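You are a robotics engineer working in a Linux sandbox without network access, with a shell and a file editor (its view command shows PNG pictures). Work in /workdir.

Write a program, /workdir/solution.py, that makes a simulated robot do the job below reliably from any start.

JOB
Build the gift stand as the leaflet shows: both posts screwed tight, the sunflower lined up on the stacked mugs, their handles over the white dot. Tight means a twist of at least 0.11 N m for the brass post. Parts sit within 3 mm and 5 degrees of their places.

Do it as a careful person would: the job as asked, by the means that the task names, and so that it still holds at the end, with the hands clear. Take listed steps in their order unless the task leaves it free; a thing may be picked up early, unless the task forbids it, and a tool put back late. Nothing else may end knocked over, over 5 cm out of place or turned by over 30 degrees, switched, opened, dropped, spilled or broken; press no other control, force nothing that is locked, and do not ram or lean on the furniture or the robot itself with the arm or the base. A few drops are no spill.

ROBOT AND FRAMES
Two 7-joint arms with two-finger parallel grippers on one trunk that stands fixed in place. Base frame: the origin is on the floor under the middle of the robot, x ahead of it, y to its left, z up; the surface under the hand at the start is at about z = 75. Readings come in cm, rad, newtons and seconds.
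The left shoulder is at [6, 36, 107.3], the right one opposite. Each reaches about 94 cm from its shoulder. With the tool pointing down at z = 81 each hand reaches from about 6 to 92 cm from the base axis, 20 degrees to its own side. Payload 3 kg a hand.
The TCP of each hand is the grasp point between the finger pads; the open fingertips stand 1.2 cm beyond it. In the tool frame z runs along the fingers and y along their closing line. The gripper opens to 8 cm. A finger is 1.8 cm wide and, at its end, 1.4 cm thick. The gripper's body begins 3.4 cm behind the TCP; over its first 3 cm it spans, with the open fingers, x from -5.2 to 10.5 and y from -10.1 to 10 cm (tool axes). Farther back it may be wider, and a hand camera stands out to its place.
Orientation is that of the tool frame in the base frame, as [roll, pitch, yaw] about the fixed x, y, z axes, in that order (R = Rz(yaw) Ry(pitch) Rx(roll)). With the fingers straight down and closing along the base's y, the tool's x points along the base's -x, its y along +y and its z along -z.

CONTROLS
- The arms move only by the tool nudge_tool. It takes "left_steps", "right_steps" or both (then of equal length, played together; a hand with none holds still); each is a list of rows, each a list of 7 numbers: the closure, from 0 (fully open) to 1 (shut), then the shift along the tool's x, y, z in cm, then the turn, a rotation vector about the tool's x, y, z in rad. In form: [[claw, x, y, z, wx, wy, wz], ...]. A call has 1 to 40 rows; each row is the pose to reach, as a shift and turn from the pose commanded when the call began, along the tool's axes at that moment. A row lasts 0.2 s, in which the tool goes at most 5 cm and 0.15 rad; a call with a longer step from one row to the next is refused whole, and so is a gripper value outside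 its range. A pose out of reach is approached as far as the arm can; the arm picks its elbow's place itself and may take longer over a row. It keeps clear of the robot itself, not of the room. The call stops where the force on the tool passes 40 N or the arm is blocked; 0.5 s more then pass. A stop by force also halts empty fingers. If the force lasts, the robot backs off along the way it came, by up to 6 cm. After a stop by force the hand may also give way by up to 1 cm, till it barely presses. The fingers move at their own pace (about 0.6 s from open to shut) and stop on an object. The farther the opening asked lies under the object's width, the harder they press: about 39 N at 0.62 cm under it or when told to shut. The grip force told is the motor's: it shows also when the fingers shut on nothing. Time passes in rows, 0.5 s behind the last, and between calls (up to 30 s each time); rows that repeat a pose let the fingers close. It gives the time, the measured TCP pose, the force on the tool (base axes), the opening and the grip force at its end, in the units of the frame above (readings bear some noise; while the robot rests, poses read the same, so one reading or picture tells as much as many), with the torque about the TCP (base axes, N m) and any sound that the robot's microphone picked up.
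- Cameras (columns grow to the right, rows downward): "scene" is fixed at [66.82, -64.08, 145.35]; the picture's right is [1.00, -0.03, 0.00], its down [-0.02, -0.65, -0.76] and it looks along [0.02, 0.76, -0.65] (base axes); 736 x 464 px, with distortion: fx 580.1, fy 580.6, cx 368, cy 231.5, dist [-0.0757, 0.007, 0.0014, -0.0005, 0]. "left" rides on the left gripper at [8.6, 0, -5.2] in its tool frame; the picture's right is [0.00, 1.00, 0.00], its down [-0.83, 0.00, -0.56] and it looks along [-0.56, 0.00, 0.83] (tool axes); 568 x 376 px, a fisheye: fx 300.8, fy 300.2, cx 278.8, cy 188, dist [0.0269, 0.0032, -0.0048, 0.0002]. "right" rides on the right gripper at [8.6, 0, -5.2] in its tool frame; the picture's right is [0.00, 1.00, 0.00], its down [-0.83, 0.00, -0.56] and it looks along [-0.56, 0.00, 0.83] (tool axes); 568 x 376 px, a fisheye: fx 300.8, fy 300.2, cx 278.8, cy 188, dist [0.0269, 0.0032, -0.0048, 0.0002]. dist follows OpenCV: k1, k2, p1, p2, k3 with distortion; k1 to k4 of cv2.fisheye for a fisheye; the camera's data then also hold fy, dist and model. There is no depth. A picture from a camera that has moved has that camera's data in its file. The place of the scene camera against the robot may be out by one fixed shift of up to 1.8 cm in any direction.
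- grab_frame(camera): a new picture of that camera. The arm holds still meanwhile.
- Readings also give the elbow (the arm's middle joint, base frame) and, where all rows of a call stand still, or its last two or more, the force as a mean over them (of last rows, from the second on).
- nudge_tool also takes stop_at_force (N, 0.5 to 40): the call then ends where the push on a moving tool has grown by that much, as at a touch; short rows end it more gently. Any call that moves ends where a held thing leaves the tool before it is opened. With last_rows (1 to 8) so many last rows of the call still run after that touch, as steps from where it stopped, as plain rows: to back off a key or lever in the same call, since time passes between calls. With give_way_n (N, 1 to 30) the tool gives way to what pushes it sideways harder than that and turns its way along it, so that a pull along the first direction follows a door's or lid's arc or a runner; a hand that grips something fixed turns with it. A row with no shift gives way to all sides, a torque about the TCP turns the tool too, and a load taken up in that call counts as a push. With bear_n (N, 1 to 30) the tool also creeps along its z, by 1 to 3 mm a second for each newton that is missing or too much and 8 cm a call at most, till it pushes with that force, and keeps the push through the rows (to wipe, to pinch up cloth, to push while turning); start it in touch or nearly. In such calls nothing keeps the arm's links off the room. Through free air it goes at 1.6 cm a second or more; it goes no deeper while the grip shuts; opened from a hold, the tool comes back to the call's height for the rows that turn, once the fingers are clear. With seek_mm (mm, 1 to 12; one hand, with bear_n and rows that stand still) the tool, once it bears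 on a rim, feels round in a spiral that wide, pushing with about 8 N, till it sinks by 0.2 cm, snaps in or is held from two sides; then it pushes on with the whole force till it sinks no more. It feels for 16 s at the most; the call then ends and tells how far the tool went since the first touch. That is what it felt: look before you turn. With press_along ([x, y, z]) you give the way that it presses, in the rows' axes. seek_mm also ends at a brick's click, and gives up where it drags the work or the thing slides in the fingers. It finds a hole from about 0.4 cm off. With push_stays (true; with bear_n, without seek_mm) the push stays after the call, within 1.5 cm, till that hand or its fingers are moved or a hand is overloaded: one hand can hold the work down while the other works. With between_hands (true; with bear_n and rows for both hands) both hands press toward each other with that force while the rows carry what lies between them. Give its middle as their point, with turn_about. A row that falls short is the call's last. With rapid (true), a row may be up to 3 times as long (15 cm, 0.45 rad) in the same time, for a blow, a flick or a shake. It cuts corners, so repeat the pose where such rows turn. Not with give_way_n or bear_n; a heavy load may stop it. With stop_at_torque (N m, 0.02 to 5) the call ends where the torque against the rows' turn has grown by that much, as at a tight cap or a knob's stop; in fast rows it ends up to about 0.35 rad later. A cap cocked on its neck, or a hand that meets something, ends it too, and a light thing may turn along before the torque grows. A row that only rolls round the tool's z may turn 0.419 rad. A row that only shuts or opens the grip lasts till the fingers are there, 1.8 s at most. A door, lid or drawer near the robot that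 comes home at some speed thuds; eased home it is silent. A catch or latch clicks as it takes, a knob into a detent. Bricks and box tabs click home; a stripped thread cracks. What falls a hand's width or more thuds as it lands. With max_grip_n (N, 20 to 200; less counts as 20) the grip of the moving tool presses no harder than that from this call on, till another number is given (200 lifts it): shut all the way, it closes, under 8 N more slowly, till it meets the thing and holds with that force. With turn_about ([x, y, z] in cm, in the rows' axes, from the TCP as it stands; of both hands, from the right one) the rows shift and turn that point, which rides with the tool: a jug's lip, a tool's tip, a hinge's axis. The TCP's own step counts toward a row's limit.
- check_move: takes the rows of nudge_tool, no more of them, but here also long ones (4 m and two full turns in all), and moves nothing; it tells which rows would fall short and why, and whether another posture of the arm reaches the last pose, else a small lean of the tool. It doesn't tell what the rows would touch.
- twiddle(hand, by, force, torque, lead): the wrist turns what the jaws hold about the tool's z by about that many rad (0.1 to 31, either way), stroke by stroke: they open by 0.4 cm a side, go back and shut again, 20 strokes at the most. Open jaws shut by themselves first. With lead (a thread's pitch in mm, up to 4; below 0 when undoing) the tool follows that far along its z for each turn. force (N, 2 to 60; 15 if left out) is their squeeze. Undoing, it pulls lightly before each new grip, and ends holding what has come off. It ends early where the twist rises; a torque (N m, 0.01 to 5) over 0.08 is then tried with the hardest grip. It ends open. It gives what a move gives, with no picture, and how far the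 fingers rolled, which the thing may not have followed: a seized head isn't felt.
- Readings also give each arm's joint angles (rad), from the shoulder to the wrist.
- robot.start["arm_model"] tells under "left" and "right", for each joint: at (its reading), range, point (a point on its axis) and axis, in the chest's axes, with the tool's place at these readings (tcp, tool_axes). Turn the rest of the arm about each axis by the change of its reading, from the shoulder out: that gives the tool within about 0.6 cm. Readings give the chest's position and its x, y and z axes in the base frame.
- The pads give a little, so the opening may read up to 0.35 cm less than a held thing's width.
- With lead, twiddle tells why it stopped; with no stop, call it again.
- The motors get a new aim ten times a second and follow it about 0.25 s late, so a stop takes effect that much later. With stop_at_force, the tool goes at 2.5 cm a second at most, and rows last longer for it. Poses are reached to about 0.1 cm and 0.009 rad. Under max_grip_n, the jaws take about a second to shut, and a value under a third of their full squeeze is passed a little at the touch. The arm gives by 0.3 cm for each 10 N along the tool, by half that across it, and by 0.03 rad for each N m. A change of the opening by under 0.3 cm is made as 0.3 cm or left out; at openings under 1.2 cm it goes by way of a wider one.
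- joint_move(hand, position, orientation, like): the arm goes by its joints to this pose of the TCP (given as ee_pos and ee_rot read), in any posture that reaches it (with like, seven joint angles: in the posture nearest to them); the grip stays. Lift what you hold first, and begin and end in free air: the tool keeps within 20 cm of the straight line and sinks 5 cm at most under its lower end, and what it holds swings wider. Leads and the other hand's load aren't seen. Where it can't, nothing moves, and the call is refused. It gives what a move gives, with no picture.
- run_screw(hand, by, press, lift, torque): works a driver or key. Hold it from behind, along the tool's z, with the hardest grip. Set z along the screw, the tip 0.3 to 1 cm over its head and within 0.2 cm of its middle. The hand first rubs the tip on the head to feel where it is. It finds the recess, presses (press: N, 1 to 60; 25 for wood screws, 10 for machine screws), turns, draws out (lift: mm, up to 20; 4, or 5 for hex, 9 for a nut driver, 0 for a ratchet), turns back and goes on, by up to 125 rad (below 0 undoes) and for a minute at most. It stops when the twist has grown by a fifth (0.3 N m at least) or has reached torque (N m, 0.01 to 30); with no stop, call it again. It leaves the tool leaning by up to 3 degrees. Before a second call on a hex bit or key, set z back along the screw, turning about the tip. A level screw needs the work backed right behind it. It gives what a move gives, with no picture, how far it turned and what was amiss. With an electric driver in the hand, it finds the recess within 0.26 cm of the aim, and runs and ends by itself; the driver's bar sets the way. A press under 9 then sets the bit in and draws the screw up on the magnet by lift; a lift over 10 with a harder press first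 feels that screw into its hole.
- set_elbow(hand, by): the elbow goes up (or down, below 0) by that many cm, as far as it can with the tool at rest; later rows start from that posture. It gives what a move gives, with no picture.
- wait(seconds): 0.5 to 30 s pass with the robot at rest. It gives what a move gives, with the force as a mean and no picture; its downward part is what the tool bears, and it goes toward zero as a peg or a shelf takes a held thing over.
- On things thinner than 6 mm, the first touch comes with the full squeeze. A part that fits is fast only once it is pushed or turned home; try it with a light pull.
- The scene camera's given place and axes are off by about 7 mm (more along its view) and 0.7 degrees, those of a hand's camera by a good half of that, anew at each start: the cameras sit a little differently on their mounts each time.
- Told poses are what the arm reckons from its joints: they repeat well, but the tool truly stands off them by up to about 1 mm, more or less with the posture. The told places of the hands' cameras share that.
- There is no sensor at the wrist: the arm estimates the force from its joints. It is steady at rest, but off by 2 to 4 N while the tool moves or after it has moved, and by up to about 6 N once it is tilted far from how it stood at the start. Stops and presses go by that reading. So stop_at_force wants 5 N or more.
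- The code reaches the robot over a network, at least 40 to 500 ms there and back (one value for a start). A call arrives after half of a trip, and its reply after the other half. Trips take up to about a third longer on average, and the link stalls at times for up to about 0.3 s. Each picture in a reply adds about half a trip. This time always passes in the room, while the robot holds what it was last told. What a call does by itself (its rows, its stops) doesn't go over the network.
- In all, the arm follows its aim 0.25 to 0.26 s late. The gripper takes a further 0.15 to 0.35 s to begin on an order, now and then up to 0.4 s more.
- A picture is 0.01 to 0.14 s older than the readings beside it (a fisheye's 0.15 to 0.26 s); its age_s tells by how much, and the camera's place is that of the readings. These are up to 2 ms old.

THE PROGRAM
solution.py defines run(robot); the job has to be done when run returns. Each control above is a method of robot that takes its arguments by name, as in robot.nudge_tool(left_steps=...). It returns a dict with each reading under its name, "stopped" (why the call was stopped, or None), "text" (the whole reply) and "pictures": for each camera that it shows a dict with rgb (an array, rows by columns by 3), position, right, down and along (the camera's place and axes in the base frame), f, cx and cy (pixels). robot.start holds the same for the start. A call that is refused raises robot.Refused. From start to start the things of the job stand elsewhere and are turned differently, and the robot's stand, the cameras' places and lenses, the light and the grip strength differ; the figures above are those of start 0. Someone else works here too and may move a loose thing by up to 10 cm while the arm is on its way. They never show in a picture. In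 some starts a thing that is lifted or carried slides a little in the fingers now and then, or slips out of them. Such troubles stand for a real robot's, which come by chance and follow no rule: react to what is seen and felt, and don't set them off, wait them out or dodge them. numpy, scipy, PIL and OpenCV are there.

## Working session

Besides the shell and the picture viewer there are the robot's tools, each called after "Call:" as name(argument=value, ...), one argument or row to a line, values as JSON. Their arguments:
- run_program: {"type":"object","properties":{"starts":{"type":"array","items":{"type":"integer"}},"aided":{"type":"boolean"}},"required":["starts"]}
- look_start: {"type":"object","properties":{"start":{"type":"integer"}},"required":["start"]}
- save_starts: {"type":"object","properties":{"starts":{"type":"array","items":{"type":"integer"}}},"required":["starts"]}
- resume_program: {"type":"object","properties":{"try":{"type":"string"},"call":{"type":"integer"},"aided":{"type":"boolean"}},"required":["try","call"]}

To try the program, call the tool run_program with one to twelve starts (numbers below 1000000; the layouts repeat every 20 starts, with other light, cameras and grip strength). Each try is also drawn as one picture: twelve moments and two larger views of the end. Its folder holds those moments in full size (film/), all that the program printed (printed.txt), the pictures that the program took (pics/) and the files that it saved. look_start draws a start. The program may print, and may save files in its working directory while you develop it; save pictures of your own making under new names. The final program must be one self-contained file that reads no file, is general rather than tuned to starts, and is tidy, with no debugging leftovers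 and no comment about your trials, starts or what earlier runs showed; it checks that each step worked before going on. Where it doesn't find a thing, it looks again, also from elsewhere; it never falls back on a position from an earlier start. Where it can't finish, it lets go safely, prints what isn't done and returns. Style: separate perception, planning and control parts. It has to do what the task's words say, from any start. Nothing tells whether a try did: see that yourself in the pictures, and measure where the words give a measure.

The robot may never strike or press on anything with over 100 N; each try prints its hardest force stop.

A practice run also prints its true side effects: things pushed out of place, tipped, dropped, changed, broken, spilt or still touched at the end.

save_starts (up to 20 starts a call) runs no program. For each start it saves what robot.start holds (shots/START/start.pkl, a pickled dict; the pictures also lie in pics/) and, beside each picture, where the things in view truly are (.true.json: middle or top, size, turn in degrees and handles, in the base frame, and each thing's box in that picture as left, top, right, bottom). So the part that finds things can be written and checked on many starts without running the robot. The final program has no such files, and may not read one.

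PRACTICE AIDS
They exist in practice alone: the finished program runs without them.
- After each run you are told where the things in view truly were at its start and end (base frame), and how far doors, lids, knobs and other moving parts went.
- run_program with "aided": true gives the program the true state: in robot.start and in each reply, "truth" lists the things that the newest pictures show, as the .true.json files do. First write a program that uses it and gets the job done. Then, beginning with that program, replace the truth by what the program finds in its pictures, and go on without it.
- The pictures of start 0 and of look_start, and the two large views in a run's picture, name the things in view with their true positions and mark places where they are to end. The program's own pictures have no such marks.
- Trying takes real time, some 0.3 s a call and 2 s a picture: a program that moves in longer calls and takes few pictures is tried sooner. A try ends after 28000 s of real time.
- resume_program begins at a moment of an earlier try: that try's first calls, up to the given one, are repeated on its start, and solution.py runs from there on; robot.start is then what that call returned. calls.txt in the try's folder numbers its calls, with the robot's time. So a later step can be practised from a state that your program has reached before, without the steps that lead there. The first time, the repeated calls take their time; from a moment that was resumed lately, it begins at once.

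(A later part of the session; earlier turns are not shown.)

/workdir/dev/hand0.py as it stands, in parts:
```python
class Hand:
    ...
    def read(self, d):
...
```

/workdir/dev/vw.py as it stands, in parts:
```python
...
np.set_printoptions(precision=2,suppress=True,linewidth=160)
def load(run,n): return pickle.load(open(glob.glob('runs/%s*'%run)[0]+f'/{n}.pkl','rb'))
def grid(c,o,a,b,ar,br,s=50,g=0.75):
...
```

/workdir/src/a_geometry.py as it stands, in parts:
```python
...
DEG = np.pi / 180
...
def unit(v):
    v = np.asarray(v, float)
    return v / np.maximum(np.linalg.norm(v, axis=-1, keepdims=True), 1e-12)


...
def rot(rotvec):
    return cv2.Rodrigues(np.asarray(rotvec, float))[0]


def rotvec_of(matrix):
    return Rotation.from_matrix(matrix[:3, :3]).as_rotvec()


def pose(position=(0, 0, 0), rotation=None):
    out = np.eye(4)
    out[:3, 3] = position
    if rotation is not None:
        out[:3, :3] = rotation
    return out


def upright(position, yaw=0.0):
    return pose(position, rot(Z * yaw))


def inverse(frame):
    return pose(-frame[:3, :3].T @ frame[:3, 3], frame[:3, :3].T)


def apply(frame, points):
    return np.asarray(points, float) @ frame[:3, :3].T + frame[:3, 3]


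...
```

View /workdir/v/a.png

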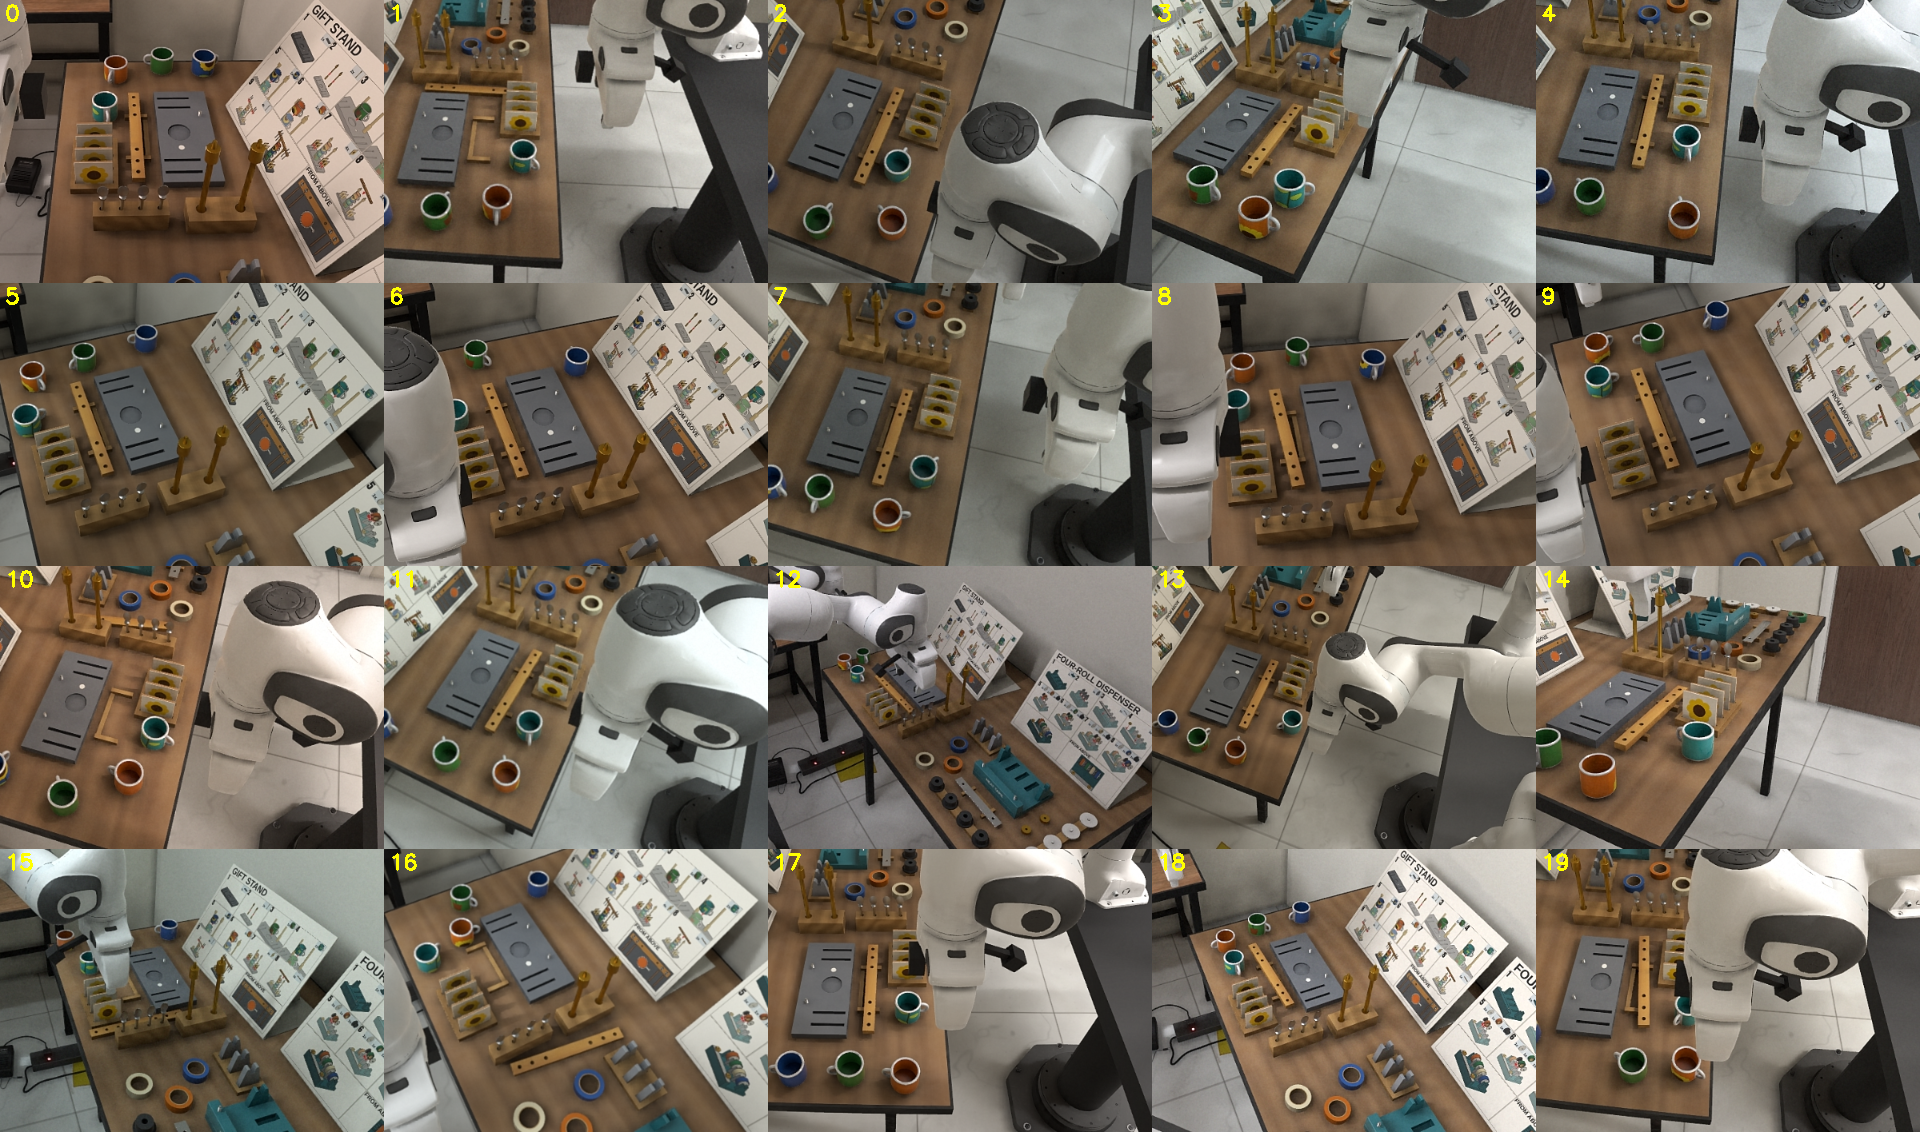

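```bash
cd /workdir && cat > /tmp/t.py <<'EOF'
import pickle,numpy as np
np.set_printoptions(precision=3,suppress=True,linewidth=160)
for s in (0,7):
    d=pickle.load(open(f'shots/{s}/start.pkl','rb'))
    for side in ('left','right'):
        m=d['arm_model'][side]
        print(s,side,'at',np.array(m['at']),'tcp',m['tcp'],np.array(m['tool_axes']).tolist())
        if s==0:
            print(np.c_[np.array(m['range']),np.array(m['point']),np.array(m['axis'])])
for s in range(20):
    d=pickle.load(open(f'shots/{s}/start.pkl','rb'))
    print(s,d['left_ee_pos'],d['right_ee_pos'],d['left_ee_rot'],d['chest position'],d['pictures']['left']['f'],d['pictures']['left']['rgb'].shape, d['pictures']['left']['model'])
print(d.keys())
EOF
./py /tmp/t.py; cat runs/007_start0/solution.py | tail -30 | cut -c1-220
```

```text
0 left at [ 0.116 -0.025  0.045  2.022  0.     1.145  0.162] tcp [59.93, 27.24, 2.75] [[-1.0, -0.0016, -0.0003], [-0.0016, 1.0, 0.0011], [0.0003, 0.0011, -1.0]]
[[-2.862  2.862  6.    36.     0.     0.     0.    -1.   ]
 [-1.728  1.728  6.    36.     0.     0.116  0.993  0.   ]
 [-2.862  2.862  5.21  36.09  31.59   0.025 -0.003 -1.   ]
 [ 0.105  3.037 13.35  34.77  31.8    0.16   0.987  0.001]
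 [-2.862  2.862 51.24  28.63  23.45  -0.899  0.145  0.413]
 [-0.576  3.124 51.24  28.63  23.45   0.16   0.987  0.001]
 [-3.648  2.077 59.93  27.23  12.75  -0.    -0.001  1.   ]]
0 right at [ 0.097 -0.167  0.079  2.247  0.015  1.06   0.167] tcp [54.5, -27.22, 0.3] [[-1.0, -0.0002, -0.0013], [-0.0002, 1.0, 0.0003], [0.0013, 0.0003, -1.0]]
[[ -2.862   2.862   6.    -36.      0.      0.      0.      1.   ]
 [ -1.728   1.728   6.    -36.      0.     -0.097   0.995   0.   ]
 [ -2.862   2.862   0.79  -36.51   31.16   -0.165  -0.016   0.986]
 [  0.105   3.037   8.8   -35.08   32.53   -0.174   0.985  -0.013]
 [ -2.862   2.862  45.79  -28.69   20.99    0.861   0.145  -0.488]
 [ -0.576   3.124  45.79  -28.69   20.99   -0.167   0.986   0.   ]
 [ -3.648   2.077  54.48  -27.22   10.3     0.001   0.     -1.   ]]
7 left at [ 0.095 -0.41   0.14   2.475  0.063  1.072  0.193] tcp [46.35, 25.92, 0.45] [[-1.0, -0.0005, -0.0008], [-0.0005, 1.0, -0.0001], [0.0008, -0.0001, -1.0]]
7 right at [ 0.394  0.04   0.079  2.165 -0.005  0.936  0.475] tcp [54.2, -11.4, -5.56] [[-1.0, -0.0009, -0.0004], [-0.0009, 1.0, -0.0006], [0.0004, -0.0006, -1.0]]
0 [59.92, 27.24, 110.05] [54.49, -27.23, 107.59] [3.14, 0.0, -3.14] [-0.0, 0.0, 107.3] 300.8 (376, 568, 3) fisheye
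1 [50.45, 21.16, 101.36] [61.0, -21.7, 106.99] [-3.141, 0.0, 3.14] [0.01, -0.01, 107.29] 300.8 (376, 568, 3) fisheye
2 [50.08, 24.54, 100.74] [37.48, -63.78, 99.56] [-3.142, 0.0, 3.141] [0.01, -0.01, 107.31] 300.8 (376, 568, 3) fisheye
3 [49.34, 17.05, 101.11] [64.08, -20.61, 102.45] [3.141, 0.0, -3.141] [-0.01, 0.01, 107.31] 300.8 (376, 568, 3) fisheye
4 [49.77, 24.18, 99.87] [64.69, -18.84, 107.93] [-3.141, 0.0, 3.141] [0.02, -0.01, 107.3] 300.8 (376, 568, 3) fisheye
5 [56.76, 21.6, 100.99] [48.74, -24.6, 106.11] [3.142, 0.0, 3.141] [0.01, 0.01, 107.3] 300.8 (376, 568, 3) fisheye
6 [50.95, 25.39, 104.91] [52.57, -25.52, 104.42] [3.142, 0.0, 3.14] [0.02, 0.01, 107.34] 300.8 (376, 568, 3) fisheye
7 [46.34, 25.93, 107.75] [54.19, -11.41, 101.73] [-3.142, 0.0, -3.141] [-0.01, 0.01, 107.3] 300.8 (376, 568, 3) fisheye
8 [56.96, 34.09, 106.07] [56.63, -19.46, 109.31] [3.142, 0.0, 3.14] [-0.01, 0.0, 107.31] 300.8 (376, 568, 3) fisheye
9 [63.8, 22.33, 99.37] [51.63, -17.23, 99.82] [3.142, 0.002, -3.14] [-0.01, 0.0, 107.31] 300.8 (376, 568, 3) fisheye
10 [50.47, 17.88, 102.07] [37.07, -64.23, 101.94] [-3.14, 0.0, 3.14] [0.01, 0.01, 107.3] 300.8 (376, 568, 3) fisheye
11 [49.18, 32.81, 105.81] [41.09, -59.09, 103.12] [-3.141, 0.0, 3.141] [-0.01, 0.01, 107.3] 300.8 (376, 568, 3) fisheye
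12 [59.84, 25.68, 101.71] [59.8, -26.48, 107.58] [3.141, 0.0, -3.141] [0.0, -0.03, 107.32] 300.8 (376, 568, 3) fisheye
13 [48.51, 23.02, 99.29] [58.47, -15.52, 105.34] [3.141, 0.0, -3.141] [0.0, -0.01, 107.3] 300.8 (376, 568, 3) fisheye
14 [57.07, 31.05, 109.02] [63.59, -25.38, 102.13] [3.141, 0.0, -3.141] [-0.0, -0.0, 107.32] 300.8 (376, 568, 3) fisheye
15 [51.71, 20.32, 102.8] [59.41, -20.93, 101.25] [-3.142, -0.002, 3.138] [-0.0, 0.01, 107.31] 300.8 (376, 568, 3) fisheye
16 [51.1, 25.65, 105.03] [47.74, -23.14, 102.67] [-3.142, -0.002, -3.14] [-0.0, -0.01, 107.3] 300.8 (376, 568, 3) fisheye
17 [59.12, 23.4, 103.17] [62.88, -24.73, 109.61] [-3.141, 0.0, -3.14] [0.01, -0.01, 107.3] 300.8 (376, 568, 3) fisheye
18 [52.1, 21.38, 106.22] [46.39, -72.0, 99.29] [3.141, 0.0, -3.142] [0.01, 0.01, 107.31] 300.8 (376, 568, 3) fisheye
19 [58.12, 24.58, 104.39] [64.42, -24.84, 103.68] [-3.141, 0.0, -3.142] [0.0, -0.01, 107.28] 300.8 (376, 568, 3) fisheye
dict_keys(['stopped', 'text', 'time_s', 'left_ee_pos', 'left_ee_rot', 'left_force', 'left_wrist_torque', 'left_grip_width', 'left_grasp_force', 'left_joint angles', 'left_elbow', 'right_ee_pos', 'right_ee_rot', 'right_force', 'right_wrist_torque', 'right_grip_width', 'right_grasp_force', 'right_joint angles', 'right_elbow', 'chest position', 'chest axes', 'pictures', 'arm_model'])
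        return pic
    def look(s, eye, target, yaw=None):
        eye = np.array(eye, float); v = np.array(target, float) - eye
        yaw = np.arctan2(v[1], v[0]) if yaw is None else yaw
        h = v[0] * np.cos(yaw) + v[1] * np.sin(yaw)
        tilt = np.arctan2(h, -v[2])
        R = Rz(yaw) @ Ry(-(tilt - rad(34.2))) @ DOWN
        return eye - R @ np.array([8.6, 0, -5.2]), R
def ori(yaw, pitch, roll=0): return Rz(rad(yaw)) @ Ry(-rad(pitch)) @ DOWN @ Rz(rad(roll))
def run(robot):
    np.set_printoptions(precision=3, suppress=True)
    L, R = Arm(robot, 'left'), Arm(robot, 'right')
    L.go([70, 20, 100], ori(-15, 30, 90)); L.go([80, 10, 90], ori(-15, 45, 180))
    def raw(rows, **kw):
        p, Q = L.p, L.R; t = L.last['time_s']
        d = L.upd(robot.nudge_tool(left_steps=rows, **kw))
        print(rows[-1][1:], len(rows), kw, '->', Q.T @ (L.p - p), Rot.from_matrix(Q.T @ L.R).as_rotvec(), d['left_force'], d['left_wrist_torque'], round(d['time_s'] - t, 1))
    for i in range(3): raw([[0, 0, 0, 0, 0, 0, 0]])
    for i in range(6): raw([[0, 0, .02, 0, 0, 0, 0]])
    for i in range(6): raw([[0, 0, -.03, 0, 0, 0, 0]] * 3)
    for i in range(4): raw([[0, .05, 0, 0, 0, 0, 0]] * 3)
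    for i in range(4): raw([[0, 0, 0, 0, 0.002, 0, 0]] * 3)
    for s in (1, 1, -1, -1): raw([[0, 0, 0, s * .1 * k, 0, 0, 0] for k in range(1, 11)])
    for s in (1, 1, -1, -1): raw([[0, 0, 0, s * .1 * k, 0, 0, 0] for k in range(1, 11)], stop_at_force=6)
    p = L.p; d = L.upd(robot.wait(seconds=1)); print(L.p - p, d['text'])
    for pitch in (40, 45, 50, 55):
        for x in (92, 93, 94, 95):
            print(pitch, x, L.check([x, 19.5, 79], ori(-10.6, pitch, 180))['text'])
    for x in (85, 86, 87):
        for pitch in (50, 70): print('bar', x, pitch, L.check([x, 13.5, 97], ori(-90, pitch, 180))['text'])
```

```bash
cd /workdir && cat > src/b_shapes.py <<'EOF'


# ======================================================================================
# Shapes: solids for clearance and sight lines, outlines for finding things in pictures
# ======================================================================================

@dataclass
class Solid:
    """A box between two corners, or the cylinder along z that fits into that box."""
    low: tuple
    high: tuple
    round: bool = False

    def __post_init__(self):
        self.centre = (np.array(self.high) + self.low) / 2
        self.half = np.abs(np.array(self.high) - self.low) / 2

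    def distance(self, points):
        over = np.abs(points - self.centre) - self.half
        if self.round:
            radial = np.linalg.norm(points[..., :2] - self.centre[:2], axis=-1) - self.half[0]
            over = np.stack([radial, over[..., 2]], -1)
        return np.linalg.norm(np.maximum(over, 0), axis=-1) + np.minimum(over.max(-1), 0)

    def surface(self, spacing=0.7):
        """Points on the top and the sides."""
        ticks = [np.linspace(-h, h, int(2 * h / spacing) + 2) for h in self.half]
        points = np.stack(np.meshgrid(*ticks, indexing="ij"), -1).reshape(-1, 3)
        extent = np.abs(points[:, :2] / self.half[:2]).max(1)
        if self.round:
            points[:, :2] = unit(points[:, :2]) * (extent * self.half[0])[:, None]
        return points[(extent > 0.999) | (points[:, 2] > 0.999 * self.half[2])] + self.centre

    def hides(self, eye, points, slack):
        """Whether the solid lies on the sight line to each point, more than slack before it."""
        start, rays = eye - self.centre, points - eye
        rays = np.where(np.abs(rays) < 1e-9, 1e-9, rays)
        ends = np.sort([(-self.half - start) / rays, (self.half - start) / rays], axis=0)
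        enter, leave = ends[0].max(1), ends[1].min(1)
        if self.round:
            square = (rays[:, :2] ** 2).sum(1)
            middle = -rays[:, :2] @ start[:2] / square
            chord = middle ** 2 - (start[:2] @ start[:2] - self.half[0] ** 2) / square
            reach = np.sign(chord) * np.sqrt(np.abs(chord))
            enter, leave = np.maximum(enter, middle - reach), np.minimum(leave, middle + reach)
        return (enter < leave) & (leave > 0) & (enter < 1 - slack / np.linalg.norm(rays, axis=1))


def block(size_x, size_y, bottom, top, at=(0, 0)):
    return Solid((at[0] - size_x / 2, at[1] - size_y / 2, bottom),
                 (at[0] + size_x / 2, at[1] + size_y / 2, top))


def rod(diameter, bottom, top, at=(0, 0)):
    box = block(diameter, diameter, bottom, top, at)
    return Solid(box.low, box.high, round=True)


# An outline is a table with a row for each point of a contour. The contour runs along the tangent,
# at the radius from the centre, on the side that outward names (on the other one if flip is -1).
# The colour grows by about contrast from outside to inside; zero stands for any change.
OUTLINE = np.dtype([("centre", float, 3), ("tangent", float, 3), ("outward", float, 3),
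                    ("contrast", float, 3), ("radius", float), ("flip", float)])
ANY, LIGHTER, BLUER = np.zeros(3), unit([1, 1, 1]), unit([-1, 0, 1])


def contour(centre, tangent, outward, contrast, radius=0.0, flip=1):
    rows = np.zeros(len(centre), OUTLINE)
    for name, value in zip(OUTLINE.names, (centre, unit(tangent), outward, contrast, radius, flip)):
        rows[name] = value
    return rows


def along(start, end, spacing, margin):
    start, end = np.array(start, float), np.array(end, float)
    length = np.linalg.norm(end - start)
    steps = np.linspace(margin, length - margin, max(2, round(length / spacing)))
    return start + steps[:, None] * unit(end - start)


def line(start, end, outward, contrast=ANY, spacing=0.4):
    return contour(along(start, end, spacing, 0.15), np.subtract(end, start), outward, contrast)


def rectangle(centre, a, b, contrast=ANY, spacing=0.4):
    """The edges of the rectangle that reaches by the vectors a and b from its centre."""
    centre = np.array(centre, float)
    return np.concatenate([line(centre + out - run, centre + out + run, unit(out), contrast, spacing)
                           for out, run in ((a, b), (-a, b), (b, a), (-b, a))])


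def oval(centre, a, b, count, contrast=ANY, radius=0.0, flip=1, span=np.pi):
    """An ellipse with the half axes a and b, or its arc within span of a."""
    angles = ((np.arange(count) + 0.5) / count * 2 - 1)[:, None] * span
    spokes = np.cos(angles) * a + np.sin(angles) * b
    return contour(centre + spokes, np.cos(angles) * b - np.sin(angles) * a, unit(spokes), contrast,
                   radius, flip)


def circle(centre, diameter, count, contrast=ANY, radius=0.0, flip=1):
    return oval(np.array(centre), X * diameter / 2, Y * diameter / 2, count, contrast, radius, flip)


def both_sides(rows):
    other = rows.copy()
    other["flip"] *= -1
    return np.concatenate([rows, other])


def flanks(diameter, bottom, top, contrast=ANY, at=(0, 0), spacing=0.4):
    """The two sides of an upright cylinder."""
    centres = along((*at, bottom), (*at, top), spacing, 0.15)
    return both_sides(contour(centres, Z, 0, contrast, diameter / 2))


class Shape:
    def __init__(self, solids, *outlines):
        self.solids = solids
        self.outline = np.concatenate(outlines or [np.zeros(0, OUTLINE)])
        self.surface = np.concatenate([solid.surface() for solid in solids])

    def distance(self, points):
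        return np.min([solid.distance(points) for solid in self.solids], axis=0)


@dataclass(eq=False)
class Thing:
    name: str
    shape: Shape
    frame: np.ndarray

    @property
    def position(self):
        return self.frame[:3, 3]

    def at(self, frame):
        return Thing(self.name, self.shape, frame)

    def surface(self):
        return apply(self.frame, self.shape.surface)

    def hides(self, eye, points, slack=0.25):
        back = inverse(self.frame)
        eye, points = apply(back, eye), apply(back, points)
        return np.any([solid.hides(eye, points, slack) for solid in self.shape.solids], axis=0)
EOF
cat > src/c_kit.py <<'EOF'


# ======================================================================================
# The kit: the parts' dimensions, and their places on the base as the leaflet gives them
# ======================================================================================

STUDS = [(3.6, 5.0), (3.6, -5.0)]
RECESS = (-1.4, 0.0)
SLOTS = [(-1.6, y) for y in (7.6, 10.6, -7.6, -10.6)]
BASE = Shape(
    [block(11.6, 26, -2, 0), *(rod(0.55, 0, 1.2, stud) for stud in STUDS)],
    rectangle((0, 0, 0), 5.8 * X, 13 * Y, ANY, 0.8),
    circle((-1.4, -4.3, 0), 1.3, 24, LIGHTER),
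    *(rectangle((*slot, 0), 3.56 * X, 0.3 * Y, -LIGHTER) for slot in SLOTS))
EOF
cat > src/d_vision.py <<'EOF'


# ======================================================================================
# Perception: cameras, and fitting outlines to the edges in their pictures
# ======================================================================================

@dataclass(eq=False)
class Offset:
    """A small correction to a camera's told pose, in the camera's own axes."""
    frame: np.ndarray = field(default_factory=pose)


class View:
    """A picture, with the camera that took it and the things that may hide others in it."""

    def __init__(self, picture, mount, cover=()):
        self.lens = [picture[key] for key in ("model", "f", "fy", "cx", "cy", "dist")]
        axes = np.array([picture["right"], picture["down"], picture["along"]]).T
        self.told = pose(picture["position"], Rotation.from_matrix(axes).as_matrix())
        self.mount, self.offset, self.cover = mount, Offset(), list(cover)
        self.image = cv2.GaussianBlur(np.asarray(picture["rgb"], np.float32) / 255, (0, 0), 0.6)

    @property
    def frame(self):
        return self.told @ self.mount.frame @ self.offset.frame

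    @property
    def eye(self):
        return self.frame[:3, 3]

    def project(self, points):
        model, fx, fy, cx, cy, k = self.lens
        x, y, z = np.moveaxis(apply(inverse(self.frame), points), -1, 0)
        if model == "fisheye":
            radius = np.hypot(x, y) + 1e-9
            angle = np.minimum(np.arctan2(radius, z), 1.5)
            scale = angle * np.polyval([*k[3::-1], 1], angle ** 2) / radius
            u, v = x * scale, y * scale
        else:
            x, y = (np.clip(side / np.maximum(z, 1e-3), -1.5, 1.5) for side in (x, y))
            square = x * x + y * y
            scale = np.polyval([k[4], k[1], k[0], 1], square)
            u = x * scale + 2 * k[2] * x * y + k[3] * (square + 2 * x * x)
            v = y * scale + 2 * k[3] * x * y + k[2] * (square + 2 * y * y)
        return np.stack([fx * u + cx, fy * v + cy], -1)

    def inside(self, pixels, margin=3):
        size = np.array(self.image.shape[1::-1])
        return np.all((pixels > margin) & (pixels < size - 1 - margin), axis=-1)

    def sees(self, points):
        seen = self.inside(self.project(points))
        for thing in self.cover:
            seen &= ~thing.hides(self.eye, points)
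        return seen

    def sample(self, pixels, image=None):
        return cv2.remap(self.image if image is None else image, pixels.astype(np.float32), None,
                         cv2.INTER_LINEAR, borderMode=cv2.BORDER_REPLICATE)


@dataclass
class Trace:
    """The visible contour points of a thing in a view."""
    points: np.ndarray
    pixels: np.ndarray
    normals: np.ndarray
    contrast: np.ndarray
    rows: np.ndarray


def trace(view, thing):
    rows, turn = thing.shape.outline, thing.frame[:3, :3]
    centres, tangents = apply(thing.frame, rows["centre"]), rows["tangent"] @ turn.T
    across = np.cross(tangents, unit(centres - view.eye))
    facing = np.einsum("ij,ij->i", unit(across), rows["outward"] @ turn.T)
    sides = unit(across) * (np.where(facing < 0, -1, 1) * rows["flip"])[:, None]
    points = centres + sides * rows["radius"][:, None]
    seen = (np.linalg.norm(across, axis=1) > 0.08) & view.sees(points + 0.08 * sides)
    seen &= ~thing.hides(view.eye, points + 0.05 * sides)
    seen &= (np.abs(facing) > 0.15) | ~rows["outward"].any(1)
    points, tangents, sides = points[seen], tangents[seen], sides[seen]
    pixels = view.project(points)
    normals = unit(view.project(points + 0.01 * tangents) - pixels) @ [[0, 1], [-1, 0]]
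    normals *= np.sign(np.sum(normals * (view.project(points + 0.01 * sides) - pixels), 1))[:, None]
    return Trace(points, pixels, normals, rows["contrast"][seen], np.flatnonzero(seen))


def strength(change, contrast):
    """How well a change of colour per pixel, from outside to inside, suits the contrast."""
    return np.where(contrast.any(-1), np.sum(change * contrast, -1), np.linalg.norm(change, axis=-1))


def nearest_edges(view, traced, reach):
    """For each contour point: how many pixels outward its edge lies, and how clear that is (0 to 1)."""
    steps = np.arange(-reach - 1.0, reach + 1.01, 0.5)
    colours = view.sample(traced.pixels[:, None] + steps[:, None] * traced.normals[:, None])
    slope = strength(colours[:, :-2] - colours[:, 2:], traced.contrast[:, None])
    before, here, after = slope[:, :-2], slope[:, 1:-1], slope[:, 2:]
    peaks = (here >= before) & (here > after) & (here > FAINTEST_EDGE)
    best = np.argmax(peaks * here * np.exp(-(steps[2:-2] / reach) ** 2), axis=1)
    before, here, after, found = (a[np.arange(len(best)), best] for a in (before, here, after, peaks))
    shift = 0.25 * (after - before) / np.maximum(2 * here - before - after, 1e-6)
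    return (steps[2:-2][best] + shift) * found, found * np.minimum(here / CLEAR_EDGE, 1)


FAINTEST_EDGE, CLEAR_EDGE = 0.012, 0.04
EDGE_NOISE = 1.0


def twist(values):
    return pose(values[:3], rot(values[3:]))


def leverage(pull, points, frame):
    """How the points' image distances change as they move with a frame, in that frame's axes."""
    turn = frame[:3, :3]
    return np.hstack([pull @ turn, np.cross(points - frame[:3, 3], pull) @ turn])


def fit(pairs, spreads, reaches=(5, 4, 3, 2, 2, 2)):
    """Moves things and camera offsets until the outlines of the (view, thing) pairs meet their edges.

    spreads gives, for each thing or offset that may move, its uncertainty along and about its axes.
    """
    starts = {item: item.frame.copy() for item in spreads}
    slots = {item: slice(6 * i, 6 * i + 6) for i, item in enumerate(spreads)}
    stiffness = 1 / np.maximum(np.concatenate(list(spreads.values())), 1e-5) ** 2
    values = np.zeros(len(stiffness))
    for reach in reaches:
        normal, drift = np.diag(stiffness), -stiffness * values
        for view, thing in pairs:
            traced = trace(view, thing)
            if not len(traced.points):
                continue
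            misses, clarity = nearest_edges(view, traced, reach)
            moved = view.project(traced.points[:, None] + 0.01 * np.eye(3)) - traced.pixels[:, None]
            pull = np.einsum("ijk,ik->ij", moved, traced.normals) / 0.01
            rows = np.zeros((len(pull), len(values)))
            for item, frame, sign in ((thing, thing.frame, 1), (view.mount, view.frame, -1),
                                      (view.offset, view.frame, -1)):
                if item in slots:
                    rows[:, slots[item]] = sign * leverage(pull, traced.points, frame)
            weights = clarity / (1 + (misses / (0.15 * reach ** 1.7)) ** 2) / EDGE_NOISE ** 2
            normal += rows.T @ (rows * weights[:, None])
            drift += rows.T @ (weights * misses)
        values += np.linalg.solve(normal, drift)
        for item, start in starts.items():
            item.frame = start @ twist(values[slots[item]])


def support(views, thing):
    """The share of a thing's visible outline that lies on an edge."""
    hits = []
    for view in views:
        traced = trace(view, thing)
        if len(traced.points):
            misses, clarity = nearest_edges(view, traced, 2)
            hits.extend(clarity * (np.abs(misses) < 0.9))
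    return np.sum(hits) / max(len(hits), 20)


def spread(shift, lift, tilt, turn):
    return np.array([shift, shift, lift, tilt, tilt, turn])
EOF
cat > dev/lib.py <<'EOF'
import glob as _g, pickle, sys, time
for _f in sorted(_g.glob('/workdir/src/*.py')): exec(compile(open(_f).read(), _f, 'exec'))
np.set_printoptions(precision=2, suppress=True, linewidth=180)
def load(run, n): return pickle.load(open(_g.glob('/workdir/runs/%s*' % run)[0] + f'/{n}.pkl', 'rb'))
def bgr(im, g=0.75): return (255 * np.clip(im[:, :, ::-1], 0, 1) ** g).astype(np.uint8).copy()
def overlay(view, things, sc=3, crop=True, pad=15, size=None):
    trs = [trace(view, t) for t in things]
    px = np.concatenate([t.pixels for t in trs] + [view.project(t.surface()) for t in things if crop == 'all'])
    h, w = view.image.shape[:2]; x0, y0, x1, y1 = 0, 0, w, h
    if crop and len(px):
        x0, y0 = np.clip(px.min(0) - pad, 0, [w - 2, h - 2]).astype(int); x1, y1 = np.clip(px.max(0) + pad, [x0 + 1, y0 + 1], [w, h]).astype(int)
    if size: sc = min(size[0] / (x1 - x0), size[1] / (y1 - y0))
    im = cv2.resize(bgr(view.image[y0:y1, x0:x1]), None, fx=sc, fy=sc, interpolation=cv2.INTER_CUBIC)
    for t in trs:
        if not len(t.points): continue
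        m, c = nearest_edges(view, t, 2)
        for p, mi, ci in zip(t.pixels, m, c):
            q = ((p - [x0, y0] + 0.5) * sc - 0.5)
            cv2.circle(im, tuple((q * 16).astype(int).tolist()), 18, (0, 255, 0) if ci > 0.3 and abs(mi) < 0.9 else (0, 0, 255), -1, cv2.LINE_AA, 4)
    if size: im = np.pad(im, ((0, max(0, size[1] - im.shape[0])), (0, max(0, size[0] - im.shape[1])), (0, 0)))[:size[1], :size[0]]
    return im
def grid(view, o, a, b, ar, br, s=50, g=0.75, step=1):
    o, a, b = map(lambda x: np.array(x, float), (o, a, b))
    P = o + (ar[0] + np.arange(int((ar[1] - ar[0]) * s)) / s)[None, :, None] * a + (br[1] - np.arange(int((br[1] - br[0]) * s)) / s)[:, None, None] * b
    im = bgr(cv2.remap(view.image, view.project(P).astype(np.float32), None, cv2.INTER_CUBIC), g)
    for u in range(int(np.ceil(ar[0])), int(ar[1]) + 1, step):
        x = int(round((u - ar[0]) * s)); cv2.putText(im, str(u), (x + 2, 12), 0, 0.4, (0, 255, 255), 1)
        for v in range(int(np.ceil(br[0])), int(br[1]) + 1, step): cv2.drawMarker(im, (x, int(round((br[1] - v) * s))), (0, 0, 255), 0, 5, 1)
    for v in range(int(np.ceil(br[0])), int(br[1]) + 1, step): cv2.putText(im, str(v), (2, int((br[1] - v) * s) - 2), 0, 0.4, (0, 255, 255), 1)
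    return im
def hst(ims):
    h = max(i.shape[0] for i in ims); return np.hstack([np.pad(i, ((0, h - i.shape[0]), (0, 4), (0, 0))) for i in ims])
def vst(ims):
    w = max(i.shape[1] for i in ims); return np.vstack([np.pad(i, ((0, 4), (0, w - i.shape[1]), (0, 0))) for i in ims])
def sheet(ims, cols, name='a'): cv2.imwrite(f'/workdir/v/{name}.png', vst([hst(ims[i:i + cols]) for i in range(0, len(ims), cols)]))
def tw(f): return np.r_[f[:3, 3], rotvec_of(f) / DEG]
EOF
cat > /tmp/t.py <<'EOF'
from lib import *
M={'l':Offset(),'r':Offset()}
names=['l%d'%i for i in range(15)]+['r%d'%i for i in range(6)]
V={n:View(load('006',n),M[n[0]]) for n in names}
base=Thing('base',BASE,upright((81.9,3.5,77)))
use=['l0','l1','l2','l3','l4','l5','l6','l7','l8','l12','l13','r2','r3','r5']
t=time.time()
fit([(V[n],base) for n in use],{M['l']:spread(.4,.4,.01,.01),M['r']:spread(.4,.4,.01,.01)},(14,14,12,10,8,6,5,4,3))
sp={M['l']:spread(.4,.4,.01,.01),M['r']:spread(.4,.4,.01,.01),base:spread(1,1,.001,.05)}
sp.update({V[n].offset:spread(.06,.06,.001,.001) for n in use})
fit([(V[n],base) for n in use],sp)
print(time.time()-t, tw(base.frame)); print(tw(M['l'].frame),tw(M['r'].frame))
for n in use: print(n,tw(V[n].offset.frame),round(support([V[n]],base),2))
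sheet([overlay(V[n],[base],size=(640,420)) for n in ['l0','l1','l4','l6','r5','r3']],3)
pickle.dump((M,V,base),open('/tmp/cal006.pkl','wb'))
EOF
./py /tmp/t.py
```

```text
0.6949598789215088 [81.88  3.53 77.16  0.03  0.03  0.03]
[-0.44 -0.03 -0.23 -0.21 -0.09  0.17] [-0.04 -0.25  1.36 -0.34 -0.04 -0.42]
l0 [ 0.06  0.02  0.07 -0.02  0.01  0.  ] 0.99
l1 [-0.02 -0.04 -0.01  0.03 -0.01  0.  ] 0.93
l2 [ 0.01  0.   -0.03 -0.    0.02 -0.02] 1.0
l3 [ 0.01 -0.   -0.03 -0.    0.01 -0.  ] 0.99
l4 [-0.02 -0.    0.02  0.   -0.01  0.  ] 0.94
l5 [-0.06 -0.01 -0.01  0.01 -0.03  0.01] 0.86
l6 [ 0.07 -0.01 -0.02  0.01  0.02  0.02] 0.81
l7 [ 0.01  0.02  0.02 -0.   -0.01  0.02] 0.99
l8 [-0.03  0.03 -0.01 -0.   -0.   -0.  ] 1.0
l12 [-0.01 -0.02 -0.   -0.01 -0.   -0.03] 0.99
l13 [-0.02  0.02  0.01 -0.02 -0.   -0.01] 0.91
r2 [-0.05  0.01 -0.01 -0.01 -0.   -0.  ] 0.99
r3 [ 0.03 -0.01 -0.02  0.01 -0.01  0.  ] 1.0
r5 [0.02 0.   0.02 0.   0.01 0.  ] 1.0
```

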